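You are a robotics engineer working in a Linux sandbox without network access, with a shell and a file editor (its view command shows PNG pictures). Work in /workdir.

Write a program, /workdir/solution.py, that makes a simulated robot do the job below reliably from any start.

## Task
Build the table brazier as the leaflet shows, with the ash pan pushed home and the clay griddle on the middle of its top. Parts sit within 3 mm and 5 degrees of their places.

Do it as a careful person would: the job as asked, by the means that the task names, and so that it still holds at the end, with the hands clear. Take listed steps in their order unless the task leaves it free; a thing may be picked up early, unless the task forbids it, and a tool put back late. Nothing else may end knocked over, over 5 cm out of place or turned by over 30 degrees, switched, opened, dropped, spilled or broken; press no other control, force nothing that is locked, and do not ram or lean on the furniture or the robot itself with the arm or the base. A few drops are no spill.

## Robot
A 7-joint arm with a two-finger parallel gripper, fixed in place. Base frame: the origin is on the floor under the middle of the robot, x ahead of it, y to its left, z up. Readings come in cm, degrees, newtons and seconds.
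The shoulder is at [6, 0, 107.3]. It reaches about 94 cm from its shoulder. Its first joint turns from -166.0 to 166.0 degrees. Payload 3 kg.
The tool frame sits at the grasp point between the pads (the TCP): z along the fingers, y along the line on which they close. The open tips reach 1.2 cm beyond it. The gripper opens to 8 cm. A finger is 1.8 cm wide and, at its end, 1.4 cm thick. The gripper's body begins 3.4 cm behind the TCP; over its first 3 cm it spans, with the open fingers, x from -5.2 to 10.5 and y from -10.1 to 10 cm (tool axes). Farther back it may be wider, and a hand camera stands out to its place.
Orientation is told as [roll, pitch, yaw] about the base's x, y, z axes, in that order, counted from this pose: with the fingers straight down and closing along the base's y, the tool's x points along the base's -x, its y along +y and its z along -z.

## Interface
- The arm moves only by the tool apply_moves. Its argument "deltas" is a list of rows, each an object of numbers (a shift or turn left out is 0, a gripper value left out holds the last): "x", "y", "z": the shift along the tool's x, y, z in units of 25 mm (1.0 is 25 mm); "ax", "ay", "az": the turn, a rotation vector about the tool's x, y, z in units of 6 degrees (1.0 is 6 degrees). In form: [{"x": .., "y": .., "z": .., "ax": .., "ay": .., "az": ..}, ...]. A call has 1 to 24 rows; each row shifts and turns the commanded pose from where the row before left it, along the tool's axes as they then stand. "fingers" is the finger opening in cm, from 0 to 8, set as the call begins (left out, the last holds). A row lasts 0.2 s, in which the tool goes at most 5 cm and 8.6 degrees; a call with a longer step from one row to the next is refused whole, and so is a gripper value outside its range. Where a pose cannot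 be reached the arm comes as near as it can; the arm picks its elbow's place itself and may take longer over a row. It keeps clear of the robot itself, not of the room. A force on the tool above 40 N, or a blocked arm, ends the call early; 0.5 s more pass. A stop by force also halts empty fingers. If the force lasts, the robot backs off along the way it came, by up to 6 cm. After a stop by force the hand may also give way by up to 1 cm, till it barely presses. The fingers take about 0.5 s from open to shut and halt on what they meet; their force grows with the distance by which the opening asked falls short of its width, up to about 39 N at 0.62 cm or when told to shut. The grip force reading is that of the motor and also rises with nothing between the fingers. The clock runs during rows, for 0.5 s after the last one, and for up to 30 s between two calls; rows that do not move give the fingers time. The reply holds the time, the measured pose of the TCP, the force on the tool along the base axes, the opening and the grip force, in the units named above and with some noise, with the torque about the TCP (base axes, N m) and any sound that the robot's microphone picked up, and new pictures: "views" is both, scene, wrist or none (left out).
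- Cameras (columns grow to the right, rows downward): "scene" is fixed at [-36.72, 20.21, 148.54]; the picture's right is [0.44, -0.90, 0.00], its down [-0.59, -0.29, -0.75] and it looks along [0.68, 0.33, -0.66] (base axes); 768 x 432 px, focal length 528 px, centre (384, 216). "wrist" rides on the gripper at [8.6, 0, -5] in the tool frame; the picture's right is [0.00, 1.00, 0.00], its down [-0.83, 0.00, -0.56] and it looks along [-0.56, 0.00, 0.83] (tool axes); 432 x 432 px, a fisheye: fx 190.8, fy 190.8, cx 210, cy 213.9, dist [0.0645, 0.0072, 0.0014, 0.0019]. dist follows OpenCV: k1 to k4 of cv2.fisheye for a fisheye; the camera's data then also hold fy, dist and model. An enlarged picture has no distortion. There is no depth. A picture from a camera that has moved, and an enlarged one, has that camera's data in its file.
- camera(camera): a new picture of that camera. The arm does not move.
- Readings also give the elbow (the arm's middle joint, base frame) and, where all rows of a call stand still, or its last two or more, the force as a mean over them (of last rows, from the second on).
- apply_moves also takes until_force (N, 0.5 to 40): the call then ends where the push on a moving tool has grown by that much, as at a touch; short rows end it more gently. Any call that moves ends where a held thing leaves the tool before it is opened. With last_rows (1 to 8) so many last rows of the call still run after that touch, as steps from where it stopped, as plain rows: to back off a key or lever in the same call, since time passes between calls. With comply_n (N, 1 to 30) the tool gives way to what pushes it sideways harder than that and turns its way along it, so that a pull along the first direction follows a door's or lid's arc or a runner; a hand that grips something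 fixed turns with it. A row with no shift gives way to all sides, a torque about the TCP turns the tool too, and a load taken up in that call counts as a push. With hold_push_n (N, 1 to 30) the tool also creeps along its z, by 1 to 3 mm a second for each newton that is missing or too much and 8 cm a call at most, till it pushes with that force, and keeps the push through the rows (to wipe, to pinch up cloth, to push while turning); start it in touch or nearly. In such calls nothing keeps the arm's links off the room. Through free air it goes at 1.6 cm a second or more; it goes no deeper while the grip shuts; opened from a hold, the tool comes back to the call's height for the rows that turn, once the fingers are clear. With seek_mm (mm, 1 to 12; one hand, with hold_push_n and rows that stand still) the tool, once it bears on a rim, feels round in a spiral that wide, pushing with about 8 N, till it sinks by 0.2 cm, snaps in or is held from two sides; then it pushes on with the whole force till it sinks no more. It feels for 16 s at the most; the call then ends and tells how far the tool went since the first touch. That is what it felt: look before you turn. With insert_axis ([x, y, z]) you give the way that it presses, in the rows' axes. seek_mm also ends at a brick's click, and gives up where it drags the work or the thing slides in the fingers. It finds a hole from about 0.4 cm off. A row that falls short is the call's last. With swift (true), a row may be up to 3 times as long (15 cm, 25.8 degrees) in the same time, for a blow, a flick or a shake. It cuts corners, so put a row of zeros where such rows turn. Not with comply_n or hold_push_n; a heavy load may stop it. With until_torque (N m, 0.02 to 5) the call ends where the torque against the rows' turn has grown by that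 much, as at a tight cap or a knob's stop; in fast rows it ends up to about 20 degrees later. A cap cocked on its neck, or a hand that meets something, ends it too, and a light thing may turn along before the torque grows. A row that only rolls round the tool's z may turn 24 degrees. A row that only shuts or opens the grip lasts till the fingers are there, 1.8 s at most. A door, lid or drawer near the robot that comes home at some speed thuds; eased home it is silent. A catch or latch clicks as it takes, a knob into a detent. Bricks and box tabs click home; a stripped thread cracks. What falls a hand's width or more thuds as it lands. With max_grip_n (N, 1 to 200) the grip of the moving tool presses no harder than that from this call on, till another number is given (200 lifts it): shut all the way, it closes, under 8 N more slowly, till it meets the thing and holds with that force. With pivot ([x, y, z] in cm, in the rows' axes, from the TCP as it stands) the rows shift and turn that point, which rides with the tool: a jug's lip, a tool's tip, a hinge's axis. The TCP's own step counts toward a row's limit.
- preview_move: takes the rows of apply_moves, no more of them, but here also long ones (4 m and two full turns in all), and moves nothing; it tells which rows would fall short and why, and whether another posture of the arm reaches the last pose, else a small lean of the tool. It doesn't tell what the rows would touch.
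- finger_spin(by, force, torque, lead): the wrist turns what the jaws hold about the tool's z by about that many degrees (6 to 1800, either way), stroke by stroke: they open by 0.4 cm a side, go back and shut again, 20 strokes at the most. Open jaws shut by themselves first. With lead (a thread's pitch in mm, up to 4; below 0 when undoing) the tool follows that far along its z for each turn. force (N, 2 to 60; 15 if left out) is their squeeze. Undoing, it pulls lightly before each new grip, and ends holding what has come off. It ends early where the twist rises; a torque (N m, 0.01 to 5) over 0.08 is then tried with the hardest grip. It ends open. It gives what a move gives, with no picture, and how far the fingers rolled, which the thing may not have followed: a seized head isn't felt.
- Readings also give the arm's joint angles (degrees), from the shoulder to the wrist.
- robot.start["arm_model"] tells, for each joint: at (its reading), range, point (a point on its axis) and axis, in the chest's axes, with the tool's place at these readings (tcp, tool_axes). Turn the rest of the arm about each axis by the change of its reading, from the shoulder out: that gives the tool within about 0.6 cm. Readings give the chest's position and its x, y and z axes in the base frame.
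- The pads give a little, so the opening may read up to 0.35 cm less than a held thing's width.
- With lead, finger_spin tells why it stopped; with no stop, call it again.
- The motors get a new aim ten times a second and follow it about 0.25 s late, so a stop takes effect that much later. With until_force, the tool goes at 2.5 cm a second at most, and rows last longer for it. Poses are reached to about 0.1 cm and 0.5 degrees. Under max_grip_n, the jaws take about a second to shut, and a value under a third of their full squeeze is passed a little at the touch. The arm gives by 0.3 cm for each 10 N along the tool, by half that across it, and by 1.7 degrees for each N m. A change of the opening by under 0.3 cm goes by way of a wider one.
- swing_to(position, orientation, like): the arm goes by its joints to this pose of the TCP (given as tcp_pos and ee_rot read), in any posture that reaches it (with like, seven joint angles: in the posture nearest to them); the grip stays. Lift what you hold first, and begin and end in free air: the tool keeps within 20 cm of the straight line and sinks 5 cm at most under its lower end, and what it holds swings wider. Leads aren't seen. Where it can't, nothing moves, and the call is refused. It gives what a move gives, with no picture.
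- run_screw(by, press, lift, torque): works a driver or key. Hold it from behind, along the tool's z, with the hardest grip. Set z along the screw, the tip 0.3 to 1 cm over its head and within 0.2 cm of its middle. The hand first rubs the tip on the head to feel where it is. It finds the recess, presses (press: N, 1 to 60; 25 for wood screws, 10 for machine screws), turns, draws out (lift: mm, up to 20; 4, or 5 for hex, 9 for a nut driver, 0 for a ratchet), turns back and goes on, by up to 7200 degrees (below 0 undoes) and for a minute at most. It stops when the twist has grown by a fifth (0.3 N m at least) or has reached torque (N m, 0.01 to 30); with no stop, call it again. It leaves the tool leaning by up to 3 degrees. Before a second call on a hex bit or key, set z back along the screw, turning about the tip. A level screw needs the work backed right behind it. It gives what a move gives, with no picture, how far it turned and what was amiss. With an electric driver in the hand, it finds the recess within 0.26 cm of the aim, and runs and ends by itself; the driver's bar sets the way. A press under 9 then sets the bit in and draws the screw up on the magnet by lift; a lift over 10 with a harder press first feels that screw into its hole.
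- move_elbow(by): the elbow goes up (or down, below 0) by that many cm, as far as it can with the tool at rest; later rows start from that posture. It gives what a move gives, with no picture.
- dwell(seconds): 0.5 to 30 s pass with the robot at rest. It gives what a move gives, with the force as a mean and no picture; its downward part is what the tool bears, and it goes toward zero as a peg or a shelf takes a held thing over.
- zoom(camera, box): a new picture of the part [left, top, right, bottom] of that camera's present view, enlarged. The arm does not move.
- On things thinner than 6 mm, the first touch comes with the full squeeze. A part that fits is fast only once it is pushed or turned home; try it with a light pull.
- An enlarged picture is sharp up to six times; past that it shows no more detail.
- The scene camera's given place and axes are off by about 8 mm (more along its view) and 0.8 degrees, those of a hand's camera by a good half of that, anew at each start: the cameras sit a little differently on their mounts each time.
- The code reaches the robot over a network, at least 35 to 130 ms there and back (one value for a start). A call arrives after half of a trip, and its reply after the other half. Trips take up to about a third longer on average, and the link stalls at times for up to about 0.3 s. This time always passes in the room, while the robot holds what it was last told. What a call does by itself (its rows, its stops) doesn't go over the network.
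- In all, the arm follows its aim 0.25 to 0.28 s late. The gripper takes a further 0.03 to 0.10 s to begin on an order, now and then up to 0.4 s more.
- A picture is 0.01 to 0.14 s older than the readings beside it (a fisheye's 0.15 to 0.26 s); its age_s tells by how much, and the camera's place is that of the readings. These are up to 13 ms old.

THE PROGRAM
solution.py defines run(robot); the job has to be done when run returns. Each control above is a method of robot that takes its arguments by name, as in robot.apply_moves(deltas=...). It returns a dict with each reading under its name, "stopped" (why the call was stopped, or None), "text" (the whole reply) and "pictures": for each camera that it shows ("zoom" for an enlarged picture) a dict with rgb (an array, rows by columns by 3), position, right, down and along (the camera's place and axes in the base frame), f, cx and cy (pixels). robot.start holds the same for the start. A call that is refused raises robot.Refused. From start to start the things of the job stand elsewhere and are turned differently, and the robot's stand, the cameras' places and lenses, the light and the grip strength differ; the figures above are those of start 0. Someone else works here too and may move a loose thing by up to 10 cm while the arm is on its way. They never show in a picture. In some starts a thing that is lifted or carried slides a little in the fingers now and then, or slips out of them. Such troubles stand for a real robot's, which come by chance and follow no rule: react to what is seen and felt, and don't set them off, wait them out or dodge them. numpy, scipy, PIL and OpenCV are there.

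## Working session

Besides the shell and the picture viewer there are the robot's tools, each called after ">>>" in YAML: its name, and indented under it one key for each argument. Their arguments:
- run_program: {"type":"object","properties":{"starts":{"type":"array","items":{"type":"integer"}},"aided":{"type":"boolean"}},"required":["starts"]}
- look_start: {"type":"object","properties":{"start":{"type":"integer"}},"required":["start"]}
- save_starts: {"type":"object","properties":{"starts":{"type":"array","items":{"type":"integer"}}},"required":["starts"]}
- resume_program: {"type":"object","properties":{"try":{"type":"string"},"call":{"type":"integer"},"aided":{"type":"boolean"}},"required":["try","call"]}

Start 0 reads:
t: 0.0
tcp_pos: [44.84, 31.35, 102.47]
ee_rot: [0.0, 0.0, 0.0]
ft_force: [0.7, -0.9, -0.9]
wrist_torque: [-0.02, 0.0, -0.01]
grip_width: 7.98
grasp_force: 0.0
joint angles: [37.9, -5.1, 1.0, 131.8, 0.1, 53.3, 38.8]
elbow: [10.25, 3.35, 139.81]
chest position: [0.0, -0.02, 107.3]
chest axes: [[1.0, 0.0, 0.0], [0.0, 1.0, 0.0], [0.0, 0.0, 1.0]]
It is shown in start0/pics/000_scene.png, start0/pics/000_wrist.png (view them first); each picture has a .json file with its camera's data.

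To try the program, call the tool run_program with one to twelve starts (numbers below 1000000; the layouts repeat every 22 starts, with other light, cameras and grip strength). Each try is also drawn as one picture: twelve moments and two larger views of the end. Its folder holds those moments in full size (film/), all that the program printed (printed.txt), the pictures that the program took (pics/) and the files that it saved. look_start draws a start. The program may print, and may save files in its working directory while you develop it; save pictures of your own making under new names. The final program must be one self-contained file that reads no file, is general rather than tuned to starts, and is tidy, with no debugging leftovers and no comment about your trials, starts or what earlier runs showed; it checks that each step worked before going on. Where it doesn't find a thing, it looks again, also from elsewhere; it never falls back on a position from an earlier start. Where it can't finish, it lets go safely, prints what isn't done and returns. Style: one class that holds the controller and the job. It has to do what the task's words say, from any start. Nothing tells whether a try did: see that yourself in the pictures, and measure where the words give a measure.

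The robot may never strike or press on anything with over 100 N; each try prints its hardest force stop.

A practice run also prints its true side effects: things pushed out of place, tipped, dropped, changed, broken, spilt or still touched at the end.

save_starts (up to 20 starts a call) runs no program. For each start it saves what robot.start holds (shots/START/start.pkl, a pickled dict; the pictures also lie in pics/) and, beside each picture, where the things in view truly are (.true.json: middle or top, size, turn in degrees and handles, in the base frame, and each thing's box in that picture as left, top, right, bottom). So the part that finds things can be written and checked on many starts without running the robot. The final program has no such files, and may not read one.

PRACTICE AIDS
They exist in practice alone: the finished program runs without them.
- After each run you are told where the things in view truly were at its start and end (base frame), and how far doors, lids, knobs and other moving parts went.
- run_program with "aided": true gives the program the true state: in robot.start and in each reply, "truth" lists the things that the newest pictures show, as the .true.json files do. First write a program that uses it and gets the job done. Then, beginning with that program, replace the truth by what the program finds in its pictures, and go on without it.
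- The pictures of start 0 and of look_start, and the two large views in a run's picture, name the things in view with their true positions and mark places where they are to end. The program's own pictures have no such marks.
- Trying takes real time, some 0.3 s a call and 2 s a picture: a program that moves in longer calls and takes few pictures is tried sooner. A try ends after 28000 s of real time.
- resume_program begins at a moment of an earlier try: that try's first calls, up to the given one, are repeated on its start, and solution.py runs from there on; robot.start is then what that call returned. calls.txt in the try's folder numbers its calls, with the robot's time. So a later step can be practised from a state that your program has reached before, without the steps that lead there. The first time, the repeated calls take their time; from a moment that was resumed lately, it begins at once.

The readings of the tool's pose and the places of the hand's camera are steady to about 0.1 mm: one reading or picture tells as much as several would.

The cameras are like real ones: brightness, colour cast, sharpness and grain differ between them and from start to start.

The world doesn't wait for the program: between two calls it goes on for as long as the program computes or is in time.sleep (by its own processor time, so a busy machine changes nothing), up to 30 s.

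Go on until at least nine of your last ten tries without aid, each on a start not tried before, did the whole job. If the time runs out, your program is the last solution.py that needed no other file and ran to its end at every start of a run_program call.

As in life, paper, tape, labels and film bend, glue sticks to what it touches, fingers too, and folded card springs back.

```bash
cd /workdir; ls -laR . | head -50; cat start0/pics/*.json; nproc; free -g
```

```text
.:
total 16
drwxr-xr-x  4 agent agent 4096 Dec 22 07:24 .
drwxr-xr-x 22 root  root  4096 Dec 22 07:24 ..
drwxr-xr-x  2 agent agent 4096 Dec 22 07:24 pics
drwxr-xr-x  3 agent agent 4096 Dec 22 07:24 start0

./pics:
total 8
drwxr-xr-x 2 agent agent 4096 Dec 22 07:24 .
drwxr-xr-x 4 agent agent 4096 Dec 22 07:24 ..

./start0:
total 12
drwxr-xr-x 3 agent agent 4096 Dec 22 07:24 .
drwxr-xr-x 4 agent agent 4096 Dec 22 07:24 ..
drwxr-xr-x 2 agent agent 4096 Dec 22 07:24 pics

./start0/pics:
total 720
drwxr-xr-x 2 agent agent   4096 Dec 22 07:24 .
drwxr-xr-x 3 agent agent   4096 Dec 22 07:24 ..
-rw-r--r-- 1 agent agent    195 Jan  1  1970 000_scene.json
-rw-r--r-- 1 agent agent 481215 Jan  1  1970 000_scene.png
-rw-r--r-- 1 agent agent    266 Jan  1  1970 000_wrist.json
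-rw-r--r-- 1 agent agent 234176 Jan  1  1970 000_wrist.png
{"position": [-36.72, 20.21, 148.54], "right": [0.4354, -0.9003, 0.0], "down": [-0.5914, -0.286, -0.754], "along": [0.6788, 0.3282, -0.6569], "f": 528.4, "cx": 384.0, "cy": 216.0, "age_s": 0.094}{"position": [36.17, 31.31, 107.49], "right": [0.0006, 1.0, 0.0013], "down": [0.8269, -0.0012, 0.5623], "along": [0.5623, 0.0007, -0.8269], "f": 190.8, "cx": 210.0, "cy": 213.9, "fy": 190.8, "dist": [0.0645, 0.0072, 0.0014, 0.0019], "model": "fisheye", "age_s": 0.2}2
               total        used        free      shared  buff/cache   available
Mem:               3           0           3           0           0           3
Swap:              0           0           0
```

View /workdir/start0/pics/000_scene.png

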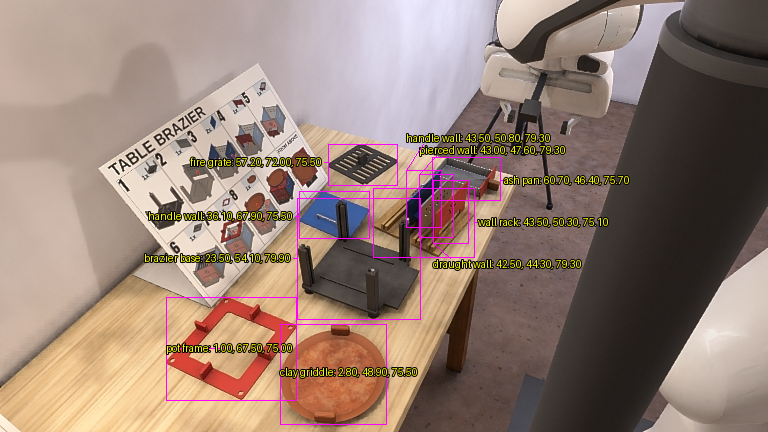

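View /workdir/start0/pics/000_wrist.png

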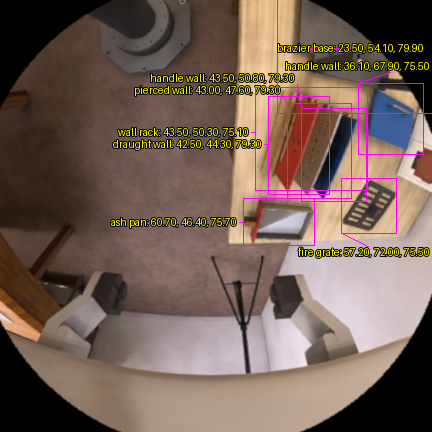

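>>> save_starts:
  starts: [0,1,2,3,4,5,6,7,8,9,10,11,12,13,14,15,16,17,18,19]

```text
shots/0: start.pkl, pics/000_scene.true.json, pics/000_wrist.true.json
shots/1: start.pkl, pics/000_scene.true.json, pics/000_wrist.true.json
shots/2: start.pkl, pics/000_scene.true.json, pics/000_wrist.true.json
shots/3: start.pkl, pics/000_scene.true.json, pics/000_wrist.true.json
shots/4: start.pkl, pics/000_scene.true.json, pics/000_wrist.true.json
shots/5: start.pkl, pics/000_scene.true.json, pics/000_wrist.true.json
shots/6: start.pkl, pics/000_scene.true.json, pics/000_wrist.true.json
shots/7: start.pkl, pics/000_scene.true.json, pics/000_wrist.true.json
shots/8: start.pkl, pics/000_scene.true.json, pics/000_wrist.true.json
shots/9: start.pkl, pics/000_scene.true.json, pics/000_wrist.true.json
shots/10: start.pkl, pics/000_scene.true.json, pics/000_wrist.true.json
shots/11: start.pkl, pics/000_scene.true.json, pics/000_wrist.true.json
shots/12: start.pkl, pics/000_scene.true.json, pics/000_wrist.true.json
shots/13: start.pkl, pics/000_scene.true.json, pics/000_wrist.true.json
shots/14: start.pkl, pics/000_scene.true.json, pics/000_wrist.true.json
shots/15: start.pkl, pics/000_scene.true.json, pics/000_wrist.true.json
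shots/16: start.pkl, pics/000_scene.true.json, pics/000_wrist.true.json
shots/17: start.pkl, pics/000_scene.true.json, pics/000_wrist.true.json
shots/18: start.pkl, pics/000_scene.true.json, pics/000_wrist.true.json
shots/19: start.pkl, pics/000_scene.true.json, pics/000_wrist.true.json
```

```bash
cd /workdir; ls -R shots | head -30; cat shots/0/pics/*.true.json; python3 -c "
import pickle
s=pickle.load(open('shots/0/start.pkl','rb'))
for k,v in s.items():
    if k!='pictures': print(k,repr(v))
print({k:{a:(b if a!='rgb' else b.shape) for a,b in v.items()} for k,v in s['pictures'].items()})
"; python3 -c "import cv2,scipy,numpy,sys;print(cv2.__version__,scipy.__version__,numpy.__version__,sys.version)"; pip list 2>/dev/null
```

```text
shots:
0
1
10
11
12
13
14
15
16
17
18
19
2
3
4
5
6
7
8
9

shots/0:
pics
start.pkl

shots/0/pics:
000_scene.json
000_scene.png
000_scene.true.json
{"time_s": 0.0, "things": [{"name": "pierced wall", "centre": [43.0, 47.6, 79.3], "size": [12.6, 0.2, 9.0], "yaw": -9.0, "tilt": 0, "foot_top_z": [74.8, 83.8], "box": [419, 174, 453, 237]}, {"name": "handle wall", "centre": [43.5, 50.8, 79.3], "size": [12.6, 3.4, 9.0], "yaw": -9.0, "tilt": 2, "foot_top_z": [74.8, 83.9], "box": [406, 170, 441, 227]}, {"name": "handle wall", "centre": [36.1, 67.9, 75.5], "size": [12.6, 3.4, 9.0], "yaw": -96.0, "tilt": 105, "foot_top_z": [72.7, 78.2], "box": [299, 191, 369, 238]}, {"name": "draught wall", "centre": [42.5, 44.3, 79.3], "size": [12.6, 0.2, 9.0], "yaw": -9.0, "tilt": 2, "foot_top_z": [74.8, 83.8], "box": [433, 180, 468, 243]}, {"name": "ash pan", "centre": [60.7, 46.4, 75.7], "size": [9.6, 14.8, 3.4], "yaw": -4.0, "tilt": 0, "foot_top_z": [74.0, 77.4], "box": [432, 157, 500, 200]}, {"name": "fire grate", "centre": [57.2, 72.0, 75.5], "size": [12.6,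 12.6, 3.0], "yaw": 166.0, "tilt": 0, "foot_top_z": [74.0, 77.0], "box": [328, 144, 397, 185]}, {"name": "pot frame", "centre": [1.0, 67.5, 75.0], "size": [15.6, 15.6, 2.1], "yaw": 0.0, "tilt": 0, "foot_top_z": [74.0, 76.1], "box": [166, 297, 296, 400]}, {"name": "clay griddle", "centre": [2.8, 48.9, 75.5], "size": [16.6, 16.3, 3.0], "yaw": 21.0, "tilt": 0, "foot_top_z": [74.0, 77.0], "box": [280, 324, 386, 424]}, {"name": "wall rack", "centre": [43.5, 50.3, 75.1], "size": [15.0, 16.0, 2.2], "yaw": -9.0, "tilt": 0, "foot_top_z": [74.0, 76.2], "box": [373, 188, 474, 257]}, {"name": "brazier base", "centre": [23.5, 54.1, 79.9], "size": [15.6, 18.3, 11.9], "yaw": 0.0, "tilt": 0, "foot_top_z": [74.0, 85.9], "box": [297, 198, 420, 319]}]}{"time_s": 0.0, "things": [{"name": "pierced wall", "centre": [43.0, 47.6, 79.3], "size": [12.6, 0.2, 9.0], "yaw": -9.0, "tilt": 0, "foot_top_z": [74.8, 83.8], "box": [287, 103, 351, 198]}, {"name": "handle wall", "centre": [43.5, 50.8, 79.3], "size": [12.6, 3.4, 9.0], "yaw": -9.0, "tilt": 2, "foot_top_z": [74.8, 83.9], "box": [301, 108, 366, 201]}, {"name": "handle wall", "centre": [36.1, 67.9, 75.5], "size": [12.6, 3.4, 9.0], "yaw": -96.0, "tilt": 105, "foot_top_z": [72.7, 78.2], "box": [358, 83, 423, 154]}, {"name": "draught wall", "centre": [42.5, 44.3, 79.3], "size": [12.6, 0.2, 9.0], "yaw": -9.0, "tilt": 2, "foot_top_z": [74.8, 83.8], "box": [268, 96, 329, 194]}, {"name": "ash pan", "centre": [60.7, 46.4, 75.7], "size": [9.6, 14.8, 3.4], "yaw": -4.0, "tilt": 0, "foot_top_z": [74.0, 77.4], "box": [243, 198, 314, 245]}, {"name": "fire grate", "centre": [57.2, 72.0, 75.5], "size": [12.6, 12.6, 3.0], "yaw": 166.0, "tilt": 0, "foot_top_z": [74.0, 77.0], "box": [341, 178, 396, 233]}, {"name": "pot frame", "centre": [1.0, 67.5, 75.0], "size":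 [15.6, 15.6, 2.1], "yaw": 0.0, "tilt": 0, "foot_top_z": [74.0, 76.1]}, {"name": "clay griddle", "centre": [2.8, 48.9, 75.5], "size": [16.6, 16.3, 3.0], "yaw": 21.0, "tilt": 0, "foot_top_z": [74.0, 77.0]}, {"name": "wall rack", "centre": [43.5, 50.3, 75.1], "size": [15.0, 16.0, 2.2], "yaw": -9.0, "tilt": 0, "foot_top_z": [74.0, 76.2], "box": [255, 87, 367, 190]}, {"name": "brazier base", "centre": [23.5, 54.1, 79.9], "size": [15.6, 18.3, 11.9], "yaw": 0.0, "tilt": 0, "foot_top_z": [74.0, 85.9], "box": [277, -20, 436, 113]}]}stopped None
text 't: 0.0\ntcp_pos: [44.84, 31.35, 102.47]\nee_rot: [0.0, 0.0, 0.0]\nft_force: [0.7, -0.9, -0.9]\nwrist_torque: [-0.02, 0.0, -0.01]\ngrip_width: 7.98\ngrasp_force: 0.0\njoint angles: [37.9, -5.1, 1.0, 131.8, 0.1, 53.3, 38.8]\nelbow: [10.25, 3.35, 139.81]\nchest position: [0.0, -0.02, 107.3]\nchest axes: [[1.0, 0.0, 0.0], [0.0, 1.0, 0.0], [0.0, 0.0, 1.0]]'
t 0.0
tcp_pos [44.84, 31.35, 102.47]
ee_rot [0.0, 0.0, 0.0]
ft_force [0.7, -0.9, -0.9]
wrist_torque [-0.02, 0.0, -0.01]
grip_width 7.98
grasp_force 0.0
joint angles [37.9, -5.1, 1.0, 131.8, 0.1, 53.3, 38.8]
elbow [10.25, 3.35, 139.81]
chest position [0.0, -0.02, 107.3]
chest axes [[1.0, 0.0, 0.0], [0.0, 1.0, 0.0], [0.0, 0.0, 1.0]]
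arm_model {'at': [37.86, -5.13, 1.03, 131.85, 0.11, 53.28, 38.8], 'range': [[-164.0, 164.0], [-99.0, 99.0], [-164.0, 164.0], [6.0, 174.0], [-164.0, 164.0], [-33.0, 179.0], [-209.0, 119.0]], 'point': [[6.0, 0.0, 0.0], [6.0, 0.0, 0.0], [3.77, -1.73, 31.47], [10.17, 3.43, 32.21], [37.98, 25.82, 15.86], [37.98, 25.82, 15.86], [44.84, 31.34, 5.16]], 'axis': [[0.0, 0.0, 1.0], [-0.6137, 0.7895, 0.0], [-0.0706, -0.0548, 0.996], [-0.6277, 0.7785, -0.0016], [0.6246, 0.5024, -0.5979], [-0.6268, 0.7792, 0.0], [0.0, 0.0, -1.0]], 'slides': [False, False, False, False, False, False, False], 'tcp': [44.84, 31.34, -4.84], 'tool_axes': [[-1.0, -0.0002, 0.0], [-0.0002, 1.0, 0.0], [0.0, 0.0, -1.0]]}
{'scene': {'position': array([-36.72,  20.21, 148.54]), 'right': array([ 0.4354, -0.9003,  0.    ]), 'down': array([-0.5914, -0.286 , -0.754 ]), 'along': array([ 0.6788,  0.3282, -0.6569]), 'f': 528.4, 'cx': 384.0, 'cy': 216.0, 'age_s': 0.094, 'rgb': (432, 768, 3)}, 'wrist': {'position': array([ 36.17,  31.31, 107.49]), 'right': array([6.0e-04, 1.0e+00, 1.3e-03]), 'down': array([ 0.8269, -0.0012,  0.5623]), 'along': array([ 5.623e-01,  7.000e-04, -8.269e-01]), 'f': 190.8, 'cx': 210.0, 'cy': 213.9, 'fy': 190.8, 'dist': array([0.0645, 0.0072, 0.0014, 0.0019]), 'model': 'fisheye', 'age_s': 0.2, 'rgb': (432, 432, 3)}}
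4.12.0 1.16.1 2.3.5 3.13.15 (main, Aug  5 2026, 12:25:43) [GCC 15.3.0]
```

```bash
cd /workdir; mkdir -p work; cat > work/mont.py <<'E'
import cv2,sys,numpy as np
def mont(files,out,cols=2,scale=1.0):
    ims=[cv2.imread(f) if isinstance(f,str) else f for f in files]
    ims=[cv2.resize(i,None,fx=scale,fy=scale,interpolation=cv2.INTER_AREA if scale<1 else cv2.INTER_CUBIC) for i in ims]
    h=max(i.shape[0] for i in ims);w=max(i.shape[1] for i in ims)
    rows=(len(ims)+cols-1)//cols
    o=np.zeros((rows*h,cols*w,3),np.uint8)
    for k,i in enumerate(ims):
        r,c=divmod(k,cols);o[r*h:r*h+i.shape[0],c*w:c*w+i.shape[1]]=i
    cv2.imwrite(out,o)
if __name__=='__main__':
    mont(sys.argv[4:],sys.argv[1],int(sys.argv[2]),float(sys.argv[3]))
E
python3 work/mont.py work/m1.png 2 1 shots/{1,2,3,4,5,6}/pics/000_scene.png
python3 - <<'E'
import json,pickle
for s in range(20):
    st=pickle.load(open(f'/workdir/shots/{s}/start.pkl','rb'))
    print(s,st['tcp_pos'],st['chest position'],st['pictures']['scene']['position'],st['pictures']['scene']['f'],st['pictures']['wrist']['f'])
    t=json.load(open(f'/workdir/shots/{s}/pics/000_scene.true.json'))
    print('   ','; '.join(f"{x['name'].split()[0][:5]} {x['centre'][0]:.0f},{x['centre'][1]:.0f},{x['centre'][2]} y{x['yaw']:.0f}"+(f" t{x['tilt']}" if x['tilt']>3 else '') for x in t['things']))
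E
```

```text
0 [44.84, 31.35, 102.47] [0.0, -0.02, 107.3] [-36.72  20.21 148.54] 528.4 190.8
    pierc 43,48,79.3 y-9; handl 44,51,79.3 y-9; handl 36,68,75.5 y-96 t105; draug 42,44,79.3 y-9; ash 61,46,75.7 y-4; fire 57,72,75.5 y166; pot 1,68,75.0 y0; clay 3,49,75.5 y21; wall 44,50,75.1 y-9; brazi 24,54,79.9 y0
1 [40.14, 8.56, 110.81] [-0.02, 0.0, 107.3] [207.31 -51.92 200.42] 593.5 190.8
    pierc 51,36,79.3 y-3; handl 48,56,75.5 y-115 t105; handl 52,44,79.3 y-3; draug 51,33,79.3 y-3; ash 70,36,75.7 y-6; fire 67,59,75.5 y82; pot 6,60,75.0 y-90; clay 13,39,75.5 y20
2 [37.55, 37.12, 109.39] [-0.0, -0.0, 107.31] [103.74  20.9  145.02] 465.5 190.8
    pierc 47,41,79.3 y-4; handl 44,60,75.5 y-52 t105; handl 48,49,79.3 y-4; draug 47,38,79.3 y-4; ash 63,41,75.7 y173; fire 62,64,75.5 y102; pot 6,62,75.0 y0; clay 5,42,75.5 y106; brazi 28,49,79.9 y0; wall 48,44,75.1 y-4
3 [45.3, 32.23, 103.53] [0.01, 0.01, 107.29] [-37.38  13.62 147.88] 593.5 190.8
    pierc 42,42,79.3 y-4; handl 42,45,79.3 y-4; handl 40,57,75.6 y-15 t96; draug 42,39,79.3 y-4; ash 59,42,75.7 y-17; fire 57,65,75.5 y-16; pot 1,62,75.0 y0; clay 3,44,75.5 y20; wall 42,45,75.1 y-4; brazi 24,49,79.9 y0
4 [52.11, 12.65, 100.71] [-0.02, 0.01, 107.28] [ 80.35   6.   164.92] 496.3 190.8
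    pierc 43,37,79.3 y0; handl 31,58,75.5 y-168 t105; handl 43,29,75.8 y38 t111; draug 43,34,79.3 y0; ash 58,41,75.7 y0; fire 56,58,75.5 y0; pot 1,58,75.0 y0; clay 3,39,75.5 y20; wall 43,40,75.1 y0
5 [39.54, 28.1, 106.25] [-0.01, 0.02, 107.33] [ 68.04 -42.6  164.52] 474.0 190.8
    pierc 59,4,79.3 y-44; handl 61,7,79.3 y-44; handl 73,19,75.5 y-99 t105; draug 56,2,79.3 y-44; ash 74,-3,75.7 y-36; fire 88,9,75.5 y143; pot 45,51,75.0 y-45; clay 33,36,75.5 y-25; brazi 51,25,79.9 y-45; wall 61,6,75.1 y-44
6 [44.55, 33.42, 109.48] [-0.01, 0.02, 107.3] [132.45  -9.38 164.87] 593.5 190.8
    pierc 52,38,79.3 y-7; handl 66,49,75.5 y-162 t105; handl 51,53,75.6 y128 t104; draug 51,34,79.3 y-7; ash 70,34,75.7 y-28; fire 69,62,75.5 y69; pot 11,58,75.0 y0; clay 12,38,75.5 y166; brazi 34,44,79.9 y0; wall 52,40,75.1 y-7
7 [-1.35, 40.85, 101.34] [0.01, -0.01, 107.31] [ 96.68 -22.7  186.62] 593.5 190.8
    pierc 48,34,79.3 y-2; handl 46,57,75.5 y-50 t105; handl 48,42,79.3 y-2; draug 48,31,79.3 y-2; ash 63,40,75.7 y-1; fire 63,58,75.5 y82; pot 6,58,75.0 y0; clay 8,39,75.5 y20; hinge -16,38,76.8 y0; ring -16,48,75.7 y4; colum -25,38,77.7 y0; brazi 28,44,79.9 y0; hinge -35,36,74.9 y0
8 [42.29, 36.34, 101.99] [-0.01, 0.0, 107.3] [-52.62 -17.12 161.62] 593.5 190.8
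    pierc 47,37,79.3 y2; handl 43,57,75.9 y88 t90; handl 49,52,76.0 y-111 t92; draug 47,33,79.3 y2; ash 64,47,75.7 y12; fire 63,65,75.5 y92; pot 6,56,75.0 y178; clay 8,37,75.5 y175; wall 46,39,75.1 y2; brazi 28,44,79.9 y0; brazi 32,75,87.3 y0
9 [46.22, 16.9, 106.27] [0.01, 0.01, 107.3] [-39.97  29.04 153.65] 524.0 190.8
    pierc 41,40,79.3 y1; handl 41,59,75.5 y157 t105; handl 41,47,79.3 y1; draug 41,36,79.3 y1; ash 58,46,75.7 y10; fire 59,64,75.5 y9; pot 1,62,75.0 y0; clay 5,43,75.5 y87; wall 41,42,75.1 y1
10 [38.36, 40.77, 107.24] [-0.02, -0.01, 107.31] [ 62.06 -39.18 162.49] 455.7 190.8
    pierc 55,2,79.3 y-34; handl 76,11,75.5 y148 t105; handl 59,8,79.3 y-34; draug 53,-1,79.3 y-34; ash 70,-6,75.7 y-45; fire 93,16,75.5 y-52; pot 41,47,75.0 y-45; clay 26,36,75.5 y-122; brazi 48,22,79.9 y-45; ring 19,56,75.7 y-41; hinge 12,48,76.8 y-45; brazi 72,42,87.3 y-45
11 [45.36, 26.13, 108.92] [0.0, -0.01, 107.3] [ 86.29  17.01 167.75] 440.5 190.8
    pierc 52,34,79.3 y-3; handl 52,37,79.3 y-3; handl 53,56,75.5 y153 t105; draug 52,31,79.3 y-3; ash 68,37,75.7 y169; fire 70,59,75.5 y15; pot 13,57,75.0 y-5; clay 10,36,75.5 y-25; wall 52,37,75.1 y-3; brazi 34,44,79.9 y0
12 [25.21, 39.29, 104.61] [-0.0, 0.01, 107.29] [ 89.64 -12.13 142.72] 593.5 190.8
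    pierc 42,35,79.3 y4; handl 42,55,75.5 y-169 t105; handl 42,43,79.3 y4; draug 42,32,79.3 y4; ash 59,38,75.7 y-25; fire 58,60,75.5 y84; pot 0,57,75.0 y-5; clay 2,34,75.5 y110; brazi 24,44,79.9 y0; wall 42,38,75.1 y4; brazi 25,76,87.3 y-1
13 [-3.67, 41.26, 101.59] [0.01, -0.01, 107.3] [111.15 -15.18 230.1 ] 593.5 190.8
    pierc 49,39,79.3 y-3; handl 49,43,79.3 y-3; handl 49,47,79.3 y-3; draug 48,36,79.3 y-3; ash 65,47,75.7 y-8; fire 48,60,75.5 y82; pot 6,62,75.0 y0; clay 8,44,75.5 y20; hinge -16,42,76.8 y0; ring -16,53,75.7 y4; colum -25,44,77.7 y0; hinge -35,41,74.9 y0; brazi 28,49,79.9 y0
14 [42.62, 31.75, 103.71] [0.02, 0.01, 107.3] [113.83   4.23 137.37] 579.1 190.8
    pierc 57,37,79.3 y-6; handl 57,40,79.3 y-6; handl 41,59,75.5 y-179 t105; draug 57,34,79.3 y-6; ash 72,37,75.7 y177; fire 60,58,75.5 y2; pot 11,58,75.0 y0; clay 13,39,75.5 y20; brazi 34,44,79.9 y0; wall 57,40,75.1 y-6
15 [36.86, -11.31, 106.33] [-0.01, 0.01, 107.29] [ -4.33  29.12 162.62] 522.9 190.8
    pierc 58,7,79.3 y-52; handl 61,9,79.3 y-52; handl 76,12,75.5 y-45 t105; draug 56,5,79.3 y-52; ash 72,-6,75.7 y-41; fire 92,17,75.5 y-114; pot 45,51,75.0 y-45; clay 33,36,75.5 y-25; wall 60,9,75.1 y-52
16 [36.64, 42.31, 102.02] [-0.01, -0.0, 107.29] [ 68.92 -44.1  158.88] 458.4 190.8
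    pierc 59,5,79.3 y-35; handl 61,8,79.3 y-35; handl 70,20,75.5 y-99 t105; draug 57,2,79.3 y-35; ash 72,-4,75.7 y-39; fire 88,13,75.5 y-68; pot 43,52,75.0 y-44; clay 30,34,75.5 y22; brazi 51,25,79.9 y-45; ring 22,59,75.7 y-41; hinge 15,52,76.8 y-45; colum 10,59,77.7 y-45; brazi 76,45,87.3 y-45
17 [6.74, 55.12, 104.69] [-0.0, 0.02, 107.31] [ 97.72   2.51 195.35] 593.5 190.8
    pierc 48,42,79.3 y-8; handl 48,45,79.3 y-8; handl 42,59,75.5 y-98 t105; draug 47,39,79.3 y-8; ash 66,45,75.7 y7; fire 62,68,75.5 y96; pot 2,63,75.0 y-4; clay 6,43,75.5 y-88; brazi 28,49,79.9 y0; ring -16,53,75.7 y4; hinge -16,42,76.8 y0; brazi 32,80,87.3 y0; colum -25,44,77.7 y0
18 [27.16, 48.5, 103.68] [0.02, 0.0, 107.3] [ 92.32  25.97 165.82] 427.0 190.8
    pierc 53,48,79.3 y0; handl 53,52,79.3 y0; handl 35,70,75.5 y-167 t105; draug 53,45,79.3 y0; ash 70,48,75.7 y-27; fire 58,68,75.5 y-88; pot 11,68,75.0 y0; clay 13,49,75.5 y20; brazi 34,54,79.9 y0; wall 53,51,75.1 y0; brazi 36,85,87.3 y0
19 [46.3, 14.48, 100.92] [-0.01, -0.01, 107.3] [ 88.3  -48.17 141.83] 465.5 190.8
    pierc 57,2,79.3 y-51; handl 59,4,79.3 y-51; handl 68,18,75.5 y-60 t105; draug 54,0,79.3 y-51; ash 69,-9,75.7 y-43; fire 83,8,75.5 y93; pot 41,47,75.0 y-45; clay 25,33,75.5 y-80; brazi 48,22,79.9 y-45; wall 59,4,75.1 y-51; brazi 72,42,87.3 y-45
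```

View /workdir/work/m1.png

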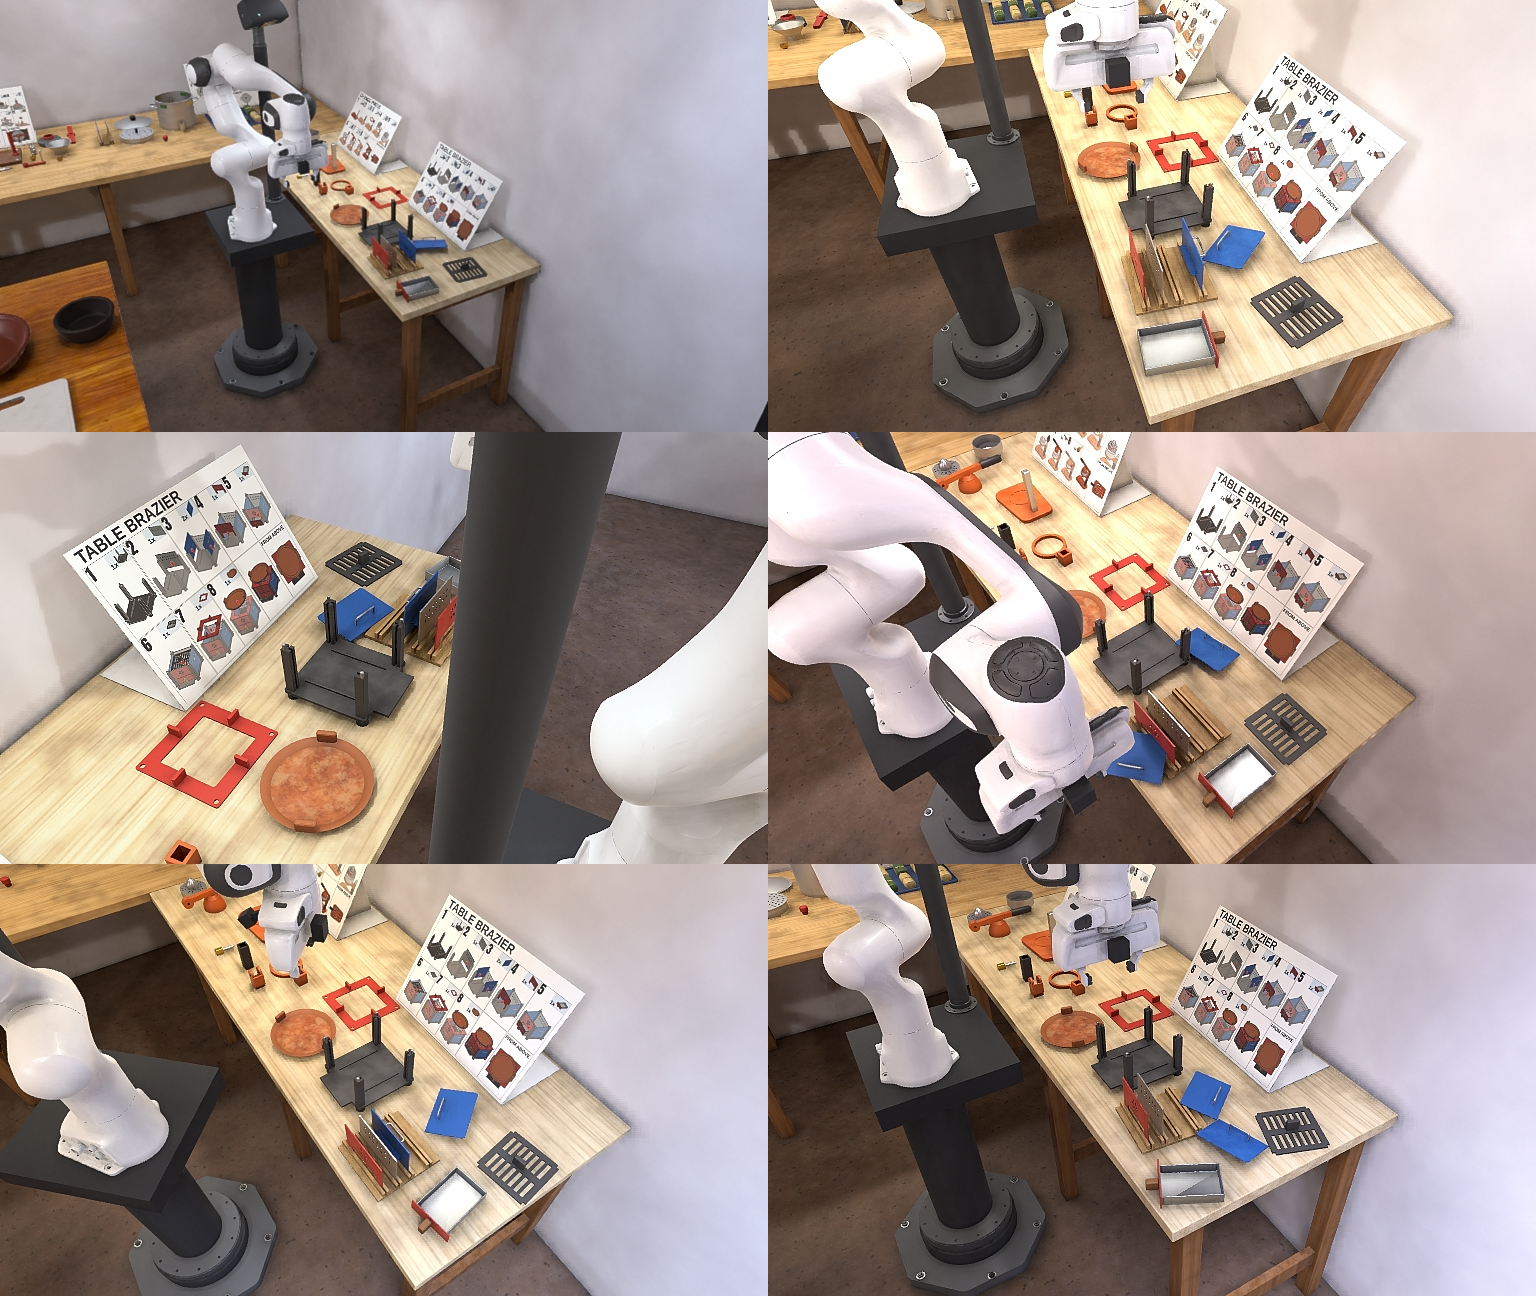

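```bash
cd /workdir; cat > solution.py <<'E'
import numpy as np, cv2
def run(robot):
    print([m for m in dir(robot) if not m.startswith('_')])
    boxes=[(60,10,320,280),(90,90,210,220),(170,40,290,170),(130,170,250,280),(220,110,320,230),(270,150,430,310),(120,250,290,390),(250,280,390,410),(310,90,450,240)]
    for b in boxes:
        r=robot.zoom(camera='scene',box=list(b))
        print(r['text'], {k:(v if k!='rgb' else v.shape) for k,v in r['pictures']['zoom'].items()})
E
```

```text
(no output)
```

>>> run_program:
  starts: [3]
  aided: true

```text
start 3: the program ran to its end; ended at 1 s after 9 calls; force stops 0; side effects: none; picture: runs/002_start3/film.png
truly, at the start (base frame, cm): pierced wall middle [42.1, 42.0, 79.3], turned -4.0 degrees; handle wall middle [42.4, 45.3, 79.3], turned -4.0 degrees; handle wall middle [39.5, 57.3, 75.6], turned -15.0 degrees; draught wall middle [41.9, 38.7, 79.3], turned -4.0 degrees; ash pan middle [59.0, 42.3, 75.7], turned -17.0 degrees; fire grate middle [56.9, 64.8, 75.5], turned -16.0 degrees; pot frame middle [1.0, 62.5, 75.0], turned 0.0 degrees; clay griddle middle [3.0, 44.0, 75.5], turned 20.0 degrees; wall rack middle [42.3, 44.8, 75.1], turned -4.0 degrees; brazier base middle [23.5, 49.1, 79.9], turned 0.0 degrees
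truly, at the end (base frame, cm): pierced wall middle [42.1, 42.0, 79.3], turned -4.0 degrees; handle wall middle [42.4, 45.3, 79.3], turned -4.0 degrees; handle wall middle [39.5, 57.3, 75.6], turned -15.0 degrees; draught wall middle [41.9, 38.7, 79.3], turned -4.0 degrees; ash pan middle [59.0, 42.3, 75.7], turned -17.0 degrees; fire grate middle [56.9, 64.8, 75.5], turned -16.0 degrees; pot frame middle [1.0, 62.5, 75.0], turned 0.0 degrees; clay griddle middle [3.0, 44.0, 75.5], turned 20.0 degrees; wall rack middle [42.3, 44.8, 75.1], turned -4.0 degrees; brazier base middle [23.5, 49.1, 79.9], turned 0.0 degrees
 949.5, 'cx': 614.4, 'cy': 329.6, 'age_s': 0.113, 'rgb': (432, 768, 3)}
3.32 times; it has an f, cx and cy of its own {'position': array([-37.38,  13.62, 147.88]), 'right': array([ 0.4525, -0.8917,  0.    ]), 'down': array([-0.597 , -0.303 , -0.7428]), 'along': array([ 0.6624,  0.3362, -0.6695]), 'f': 1972.1, 'cx': 1161.6, 'cy': 418.7, 'age_s': 0.139, 'rgb': (432, 768, 3)}
3.32 times; it has an f, cx and cy of its own {'position': array([-37.38,  13.62, 147.88]), 'right': array([ 0.4525, -0.8917,  0.    ]), 'down': array([-0.597 , -0.303 , -0.7428]), 'along': array([ 0.6624,  0.3362, -0.6695]), 'f': 1972.1, 'cx': 895.8, 'cy': 584.9, 'age_s': 0.132, 'rgb': (432, 768, 3)}
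3.93 times; it has an f, cx and cy of its own {'position': array([-37.38,  13.62, 147.88]), 'right': array([ 0.4525, -0.8917,  0.    ]), 'down': array([-0.597 , -0.303 , -0.7428]), 'along': array([ 0.6624,  0.3362, -0.6695]), 'f': 2330.7, 'cx': 1145.9, 'cy': 180.7, 'age_s': 0.112, 'rgb': (432, 768, 3)}
3.60 times; it has an f, cx and cy of its own {'position': array([-37.38,  13.62, 147.88]), 'right': array([ 0.4525, -0.8917,  0.    ]), 'down': array([-0.597 , -0.303 , -0.7428]), 'along': array([ 0.6624,  0.3362, -0.6695]), 'f': 2136.4, 'cx': 794.4, 'cy': 381.6, 'age_s': 0.138, 'rgb': (432, 768, 3)}
2.70 times; it has an f, cx and cy of its own {'position': array([-37.38,  13.62, 147.88]), 'right': array([ 0.4525, -0.8917,  0.    ]), 'down': array([-0.597 , -0.303 , -0.7428]), 'along': array([ 0.6624,  0.3362, -0.6695]), 'f': 1602.3, 'cx': 475.8, 'cy': 178.2, 'age_s': 0.141, 'rgb': (432, 768, 3)}
3.09 times; it has an f, cx and cy of its own {'position': array([-37.38,  13.62, 147.88]), 'right': array([ 0.4525, -0.8917,  0.    ]), 'down': array([-0.597 , -0.303 , -0.7428]), 'along': array([ 0.6624,  0.3362, -0.6695]), 'f': 1831.2, 'cx': 936.3, 'cy': -104.9, 'age_s': 0.111, 'rgb': (432, 768, 3)}
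3.32 times; it has an f, cx and cy of its own {'position': array([-37.38,  13.62, 147.88]), 'right': array([ 0.4525, -0.8917,  0.    ]), 'down': array([-0.597 , -0.303 , -0.7428]), 'along': array([ 0.6624,  0.3362, -0.6695]), 'f': 1972.1, 'cx': 596.7, 'cy': -212.7, 'age_s': 0.114, 'rgb': (432, 768, 3)}
2.88 times; it has an f, cx and cy of its own {'position': array([-37.38,  13.62, 147.88]), 'right': array([ 0.4525, -0.8917,  0.    ]), 'down': array([-0.597 , -0.303 , -0.7428]), 'along': array([ 0.6624,  0.3362, -0.6695]), 'f': 1709.2, 'cx': 395.5, 'cy': 362.9, 'age_s': 0.127, 'rgb': (432, 768, 3)}
```

>>> save_starts:
  starts: [20,21,22,23,24,25,26,27]

```text
shots/20: start.pkl, pics/000_scene.true.json, pics/000_wrist.true.json
shots/21: start.pkl, pics/000_scene.true.json, pics/000_wrist.true.json
shots/22: start.pkl, pics/000_scene.true.json, pics/000_wrist.true.json
shots/23: start.pkl, pics/000_scene.true.json, pics/000_wrist.true.json
shots/24: start.pkl, pics/000_scene.true.json, pics/000_wrist.true.json
shots/25: start.pkl, pics/000_scene.true.json, pics/000_wrist.true.json
shots/26: start.pkl, pics/000_scene.true.json, pics/000_wrist.true.json
shots/27: start.pkl, pics/000_scene.true.json, pics/000_wrist.true.json
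```

```bash
cd /workdir; ls -R runs | head -60; cat runs/002_start3/printed.txt | head -3; cat runs/002_start3/calls.txt
```

```text
runs:
002_start3

runs/002_start3:
calls.txt
film
film.png
pics
printed.txt
solution.py

runs/002_start3/film:
00_0s.png
01_0s.png
02_0s.png
03_0s.png
04_0s.png
05_0s.png
06_1s.png
07_1s.png
08_1s.png
09_1s.png
10_1s.png
11_1s.png

runs/002_start3/pics:
000_scene.json
000_scene.png
000_wrist.json
000_wrist.png
001_zoom.json
001_zoom.png
002_zoom.json
002_zoom.png
003_zoom.json
003_zoom.png
004_zoom.json
004_zoom.png
005_zoom.json
005_zoom.png
006_zoom.json
006_zoom.png
007_zoom.json
007_zoom.png
008_zoom.json
008_zoom.png
009_zoom.json
009_zoom.png
['Refused', 'start']
1.60 times; it has an f, cx and cy of its own {'position': array([-37.38,  13.62, 147.88]), 'right': array([ 0.4525, -0.8917,  0.    ]), 'down': array([-0.597 , -0.303 , -0.7428]), 'along': array([ 0.6624,  0.3362, -0.6695]), 'f': 949.5, 'cx': 614.4, 'cy': 329.6, 'age_s': 0.113, 'rgb': (432, 768, 3)}
3.32 times; it has an f, cx and cy of its own {'position': array([-37.38,  13.62, 147.88]), 'right': array([ 0.4525, -0.8917,  0.    ]), 'down': array([-0.597 , -0.303 , -0.7428]), 'along': array([ 0.6624,  0.3362, -0.6695]), 'f': 1972.1, 'cx': 1161.6, 'cy': 418.7, 'age_s': 0.139, 'rgb': (432, 768, 3)}
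1 0.1 s zoom
2 0.1 s zoom
3 0.2 s zoom
4 0.2 s zoom
5 0.3 s zoom
6 0.4 s zoom
7 0.5 s zoom
8 0.5 s zoom
9 0.6 s zoom
```

```bash
cd /workdir; python3 work/mont.py work/m1.png 2 1 runs/002_start3/pics/00{2,3,4,5,6,7,8,9}_zoom.png
```

```text
(no output)
```

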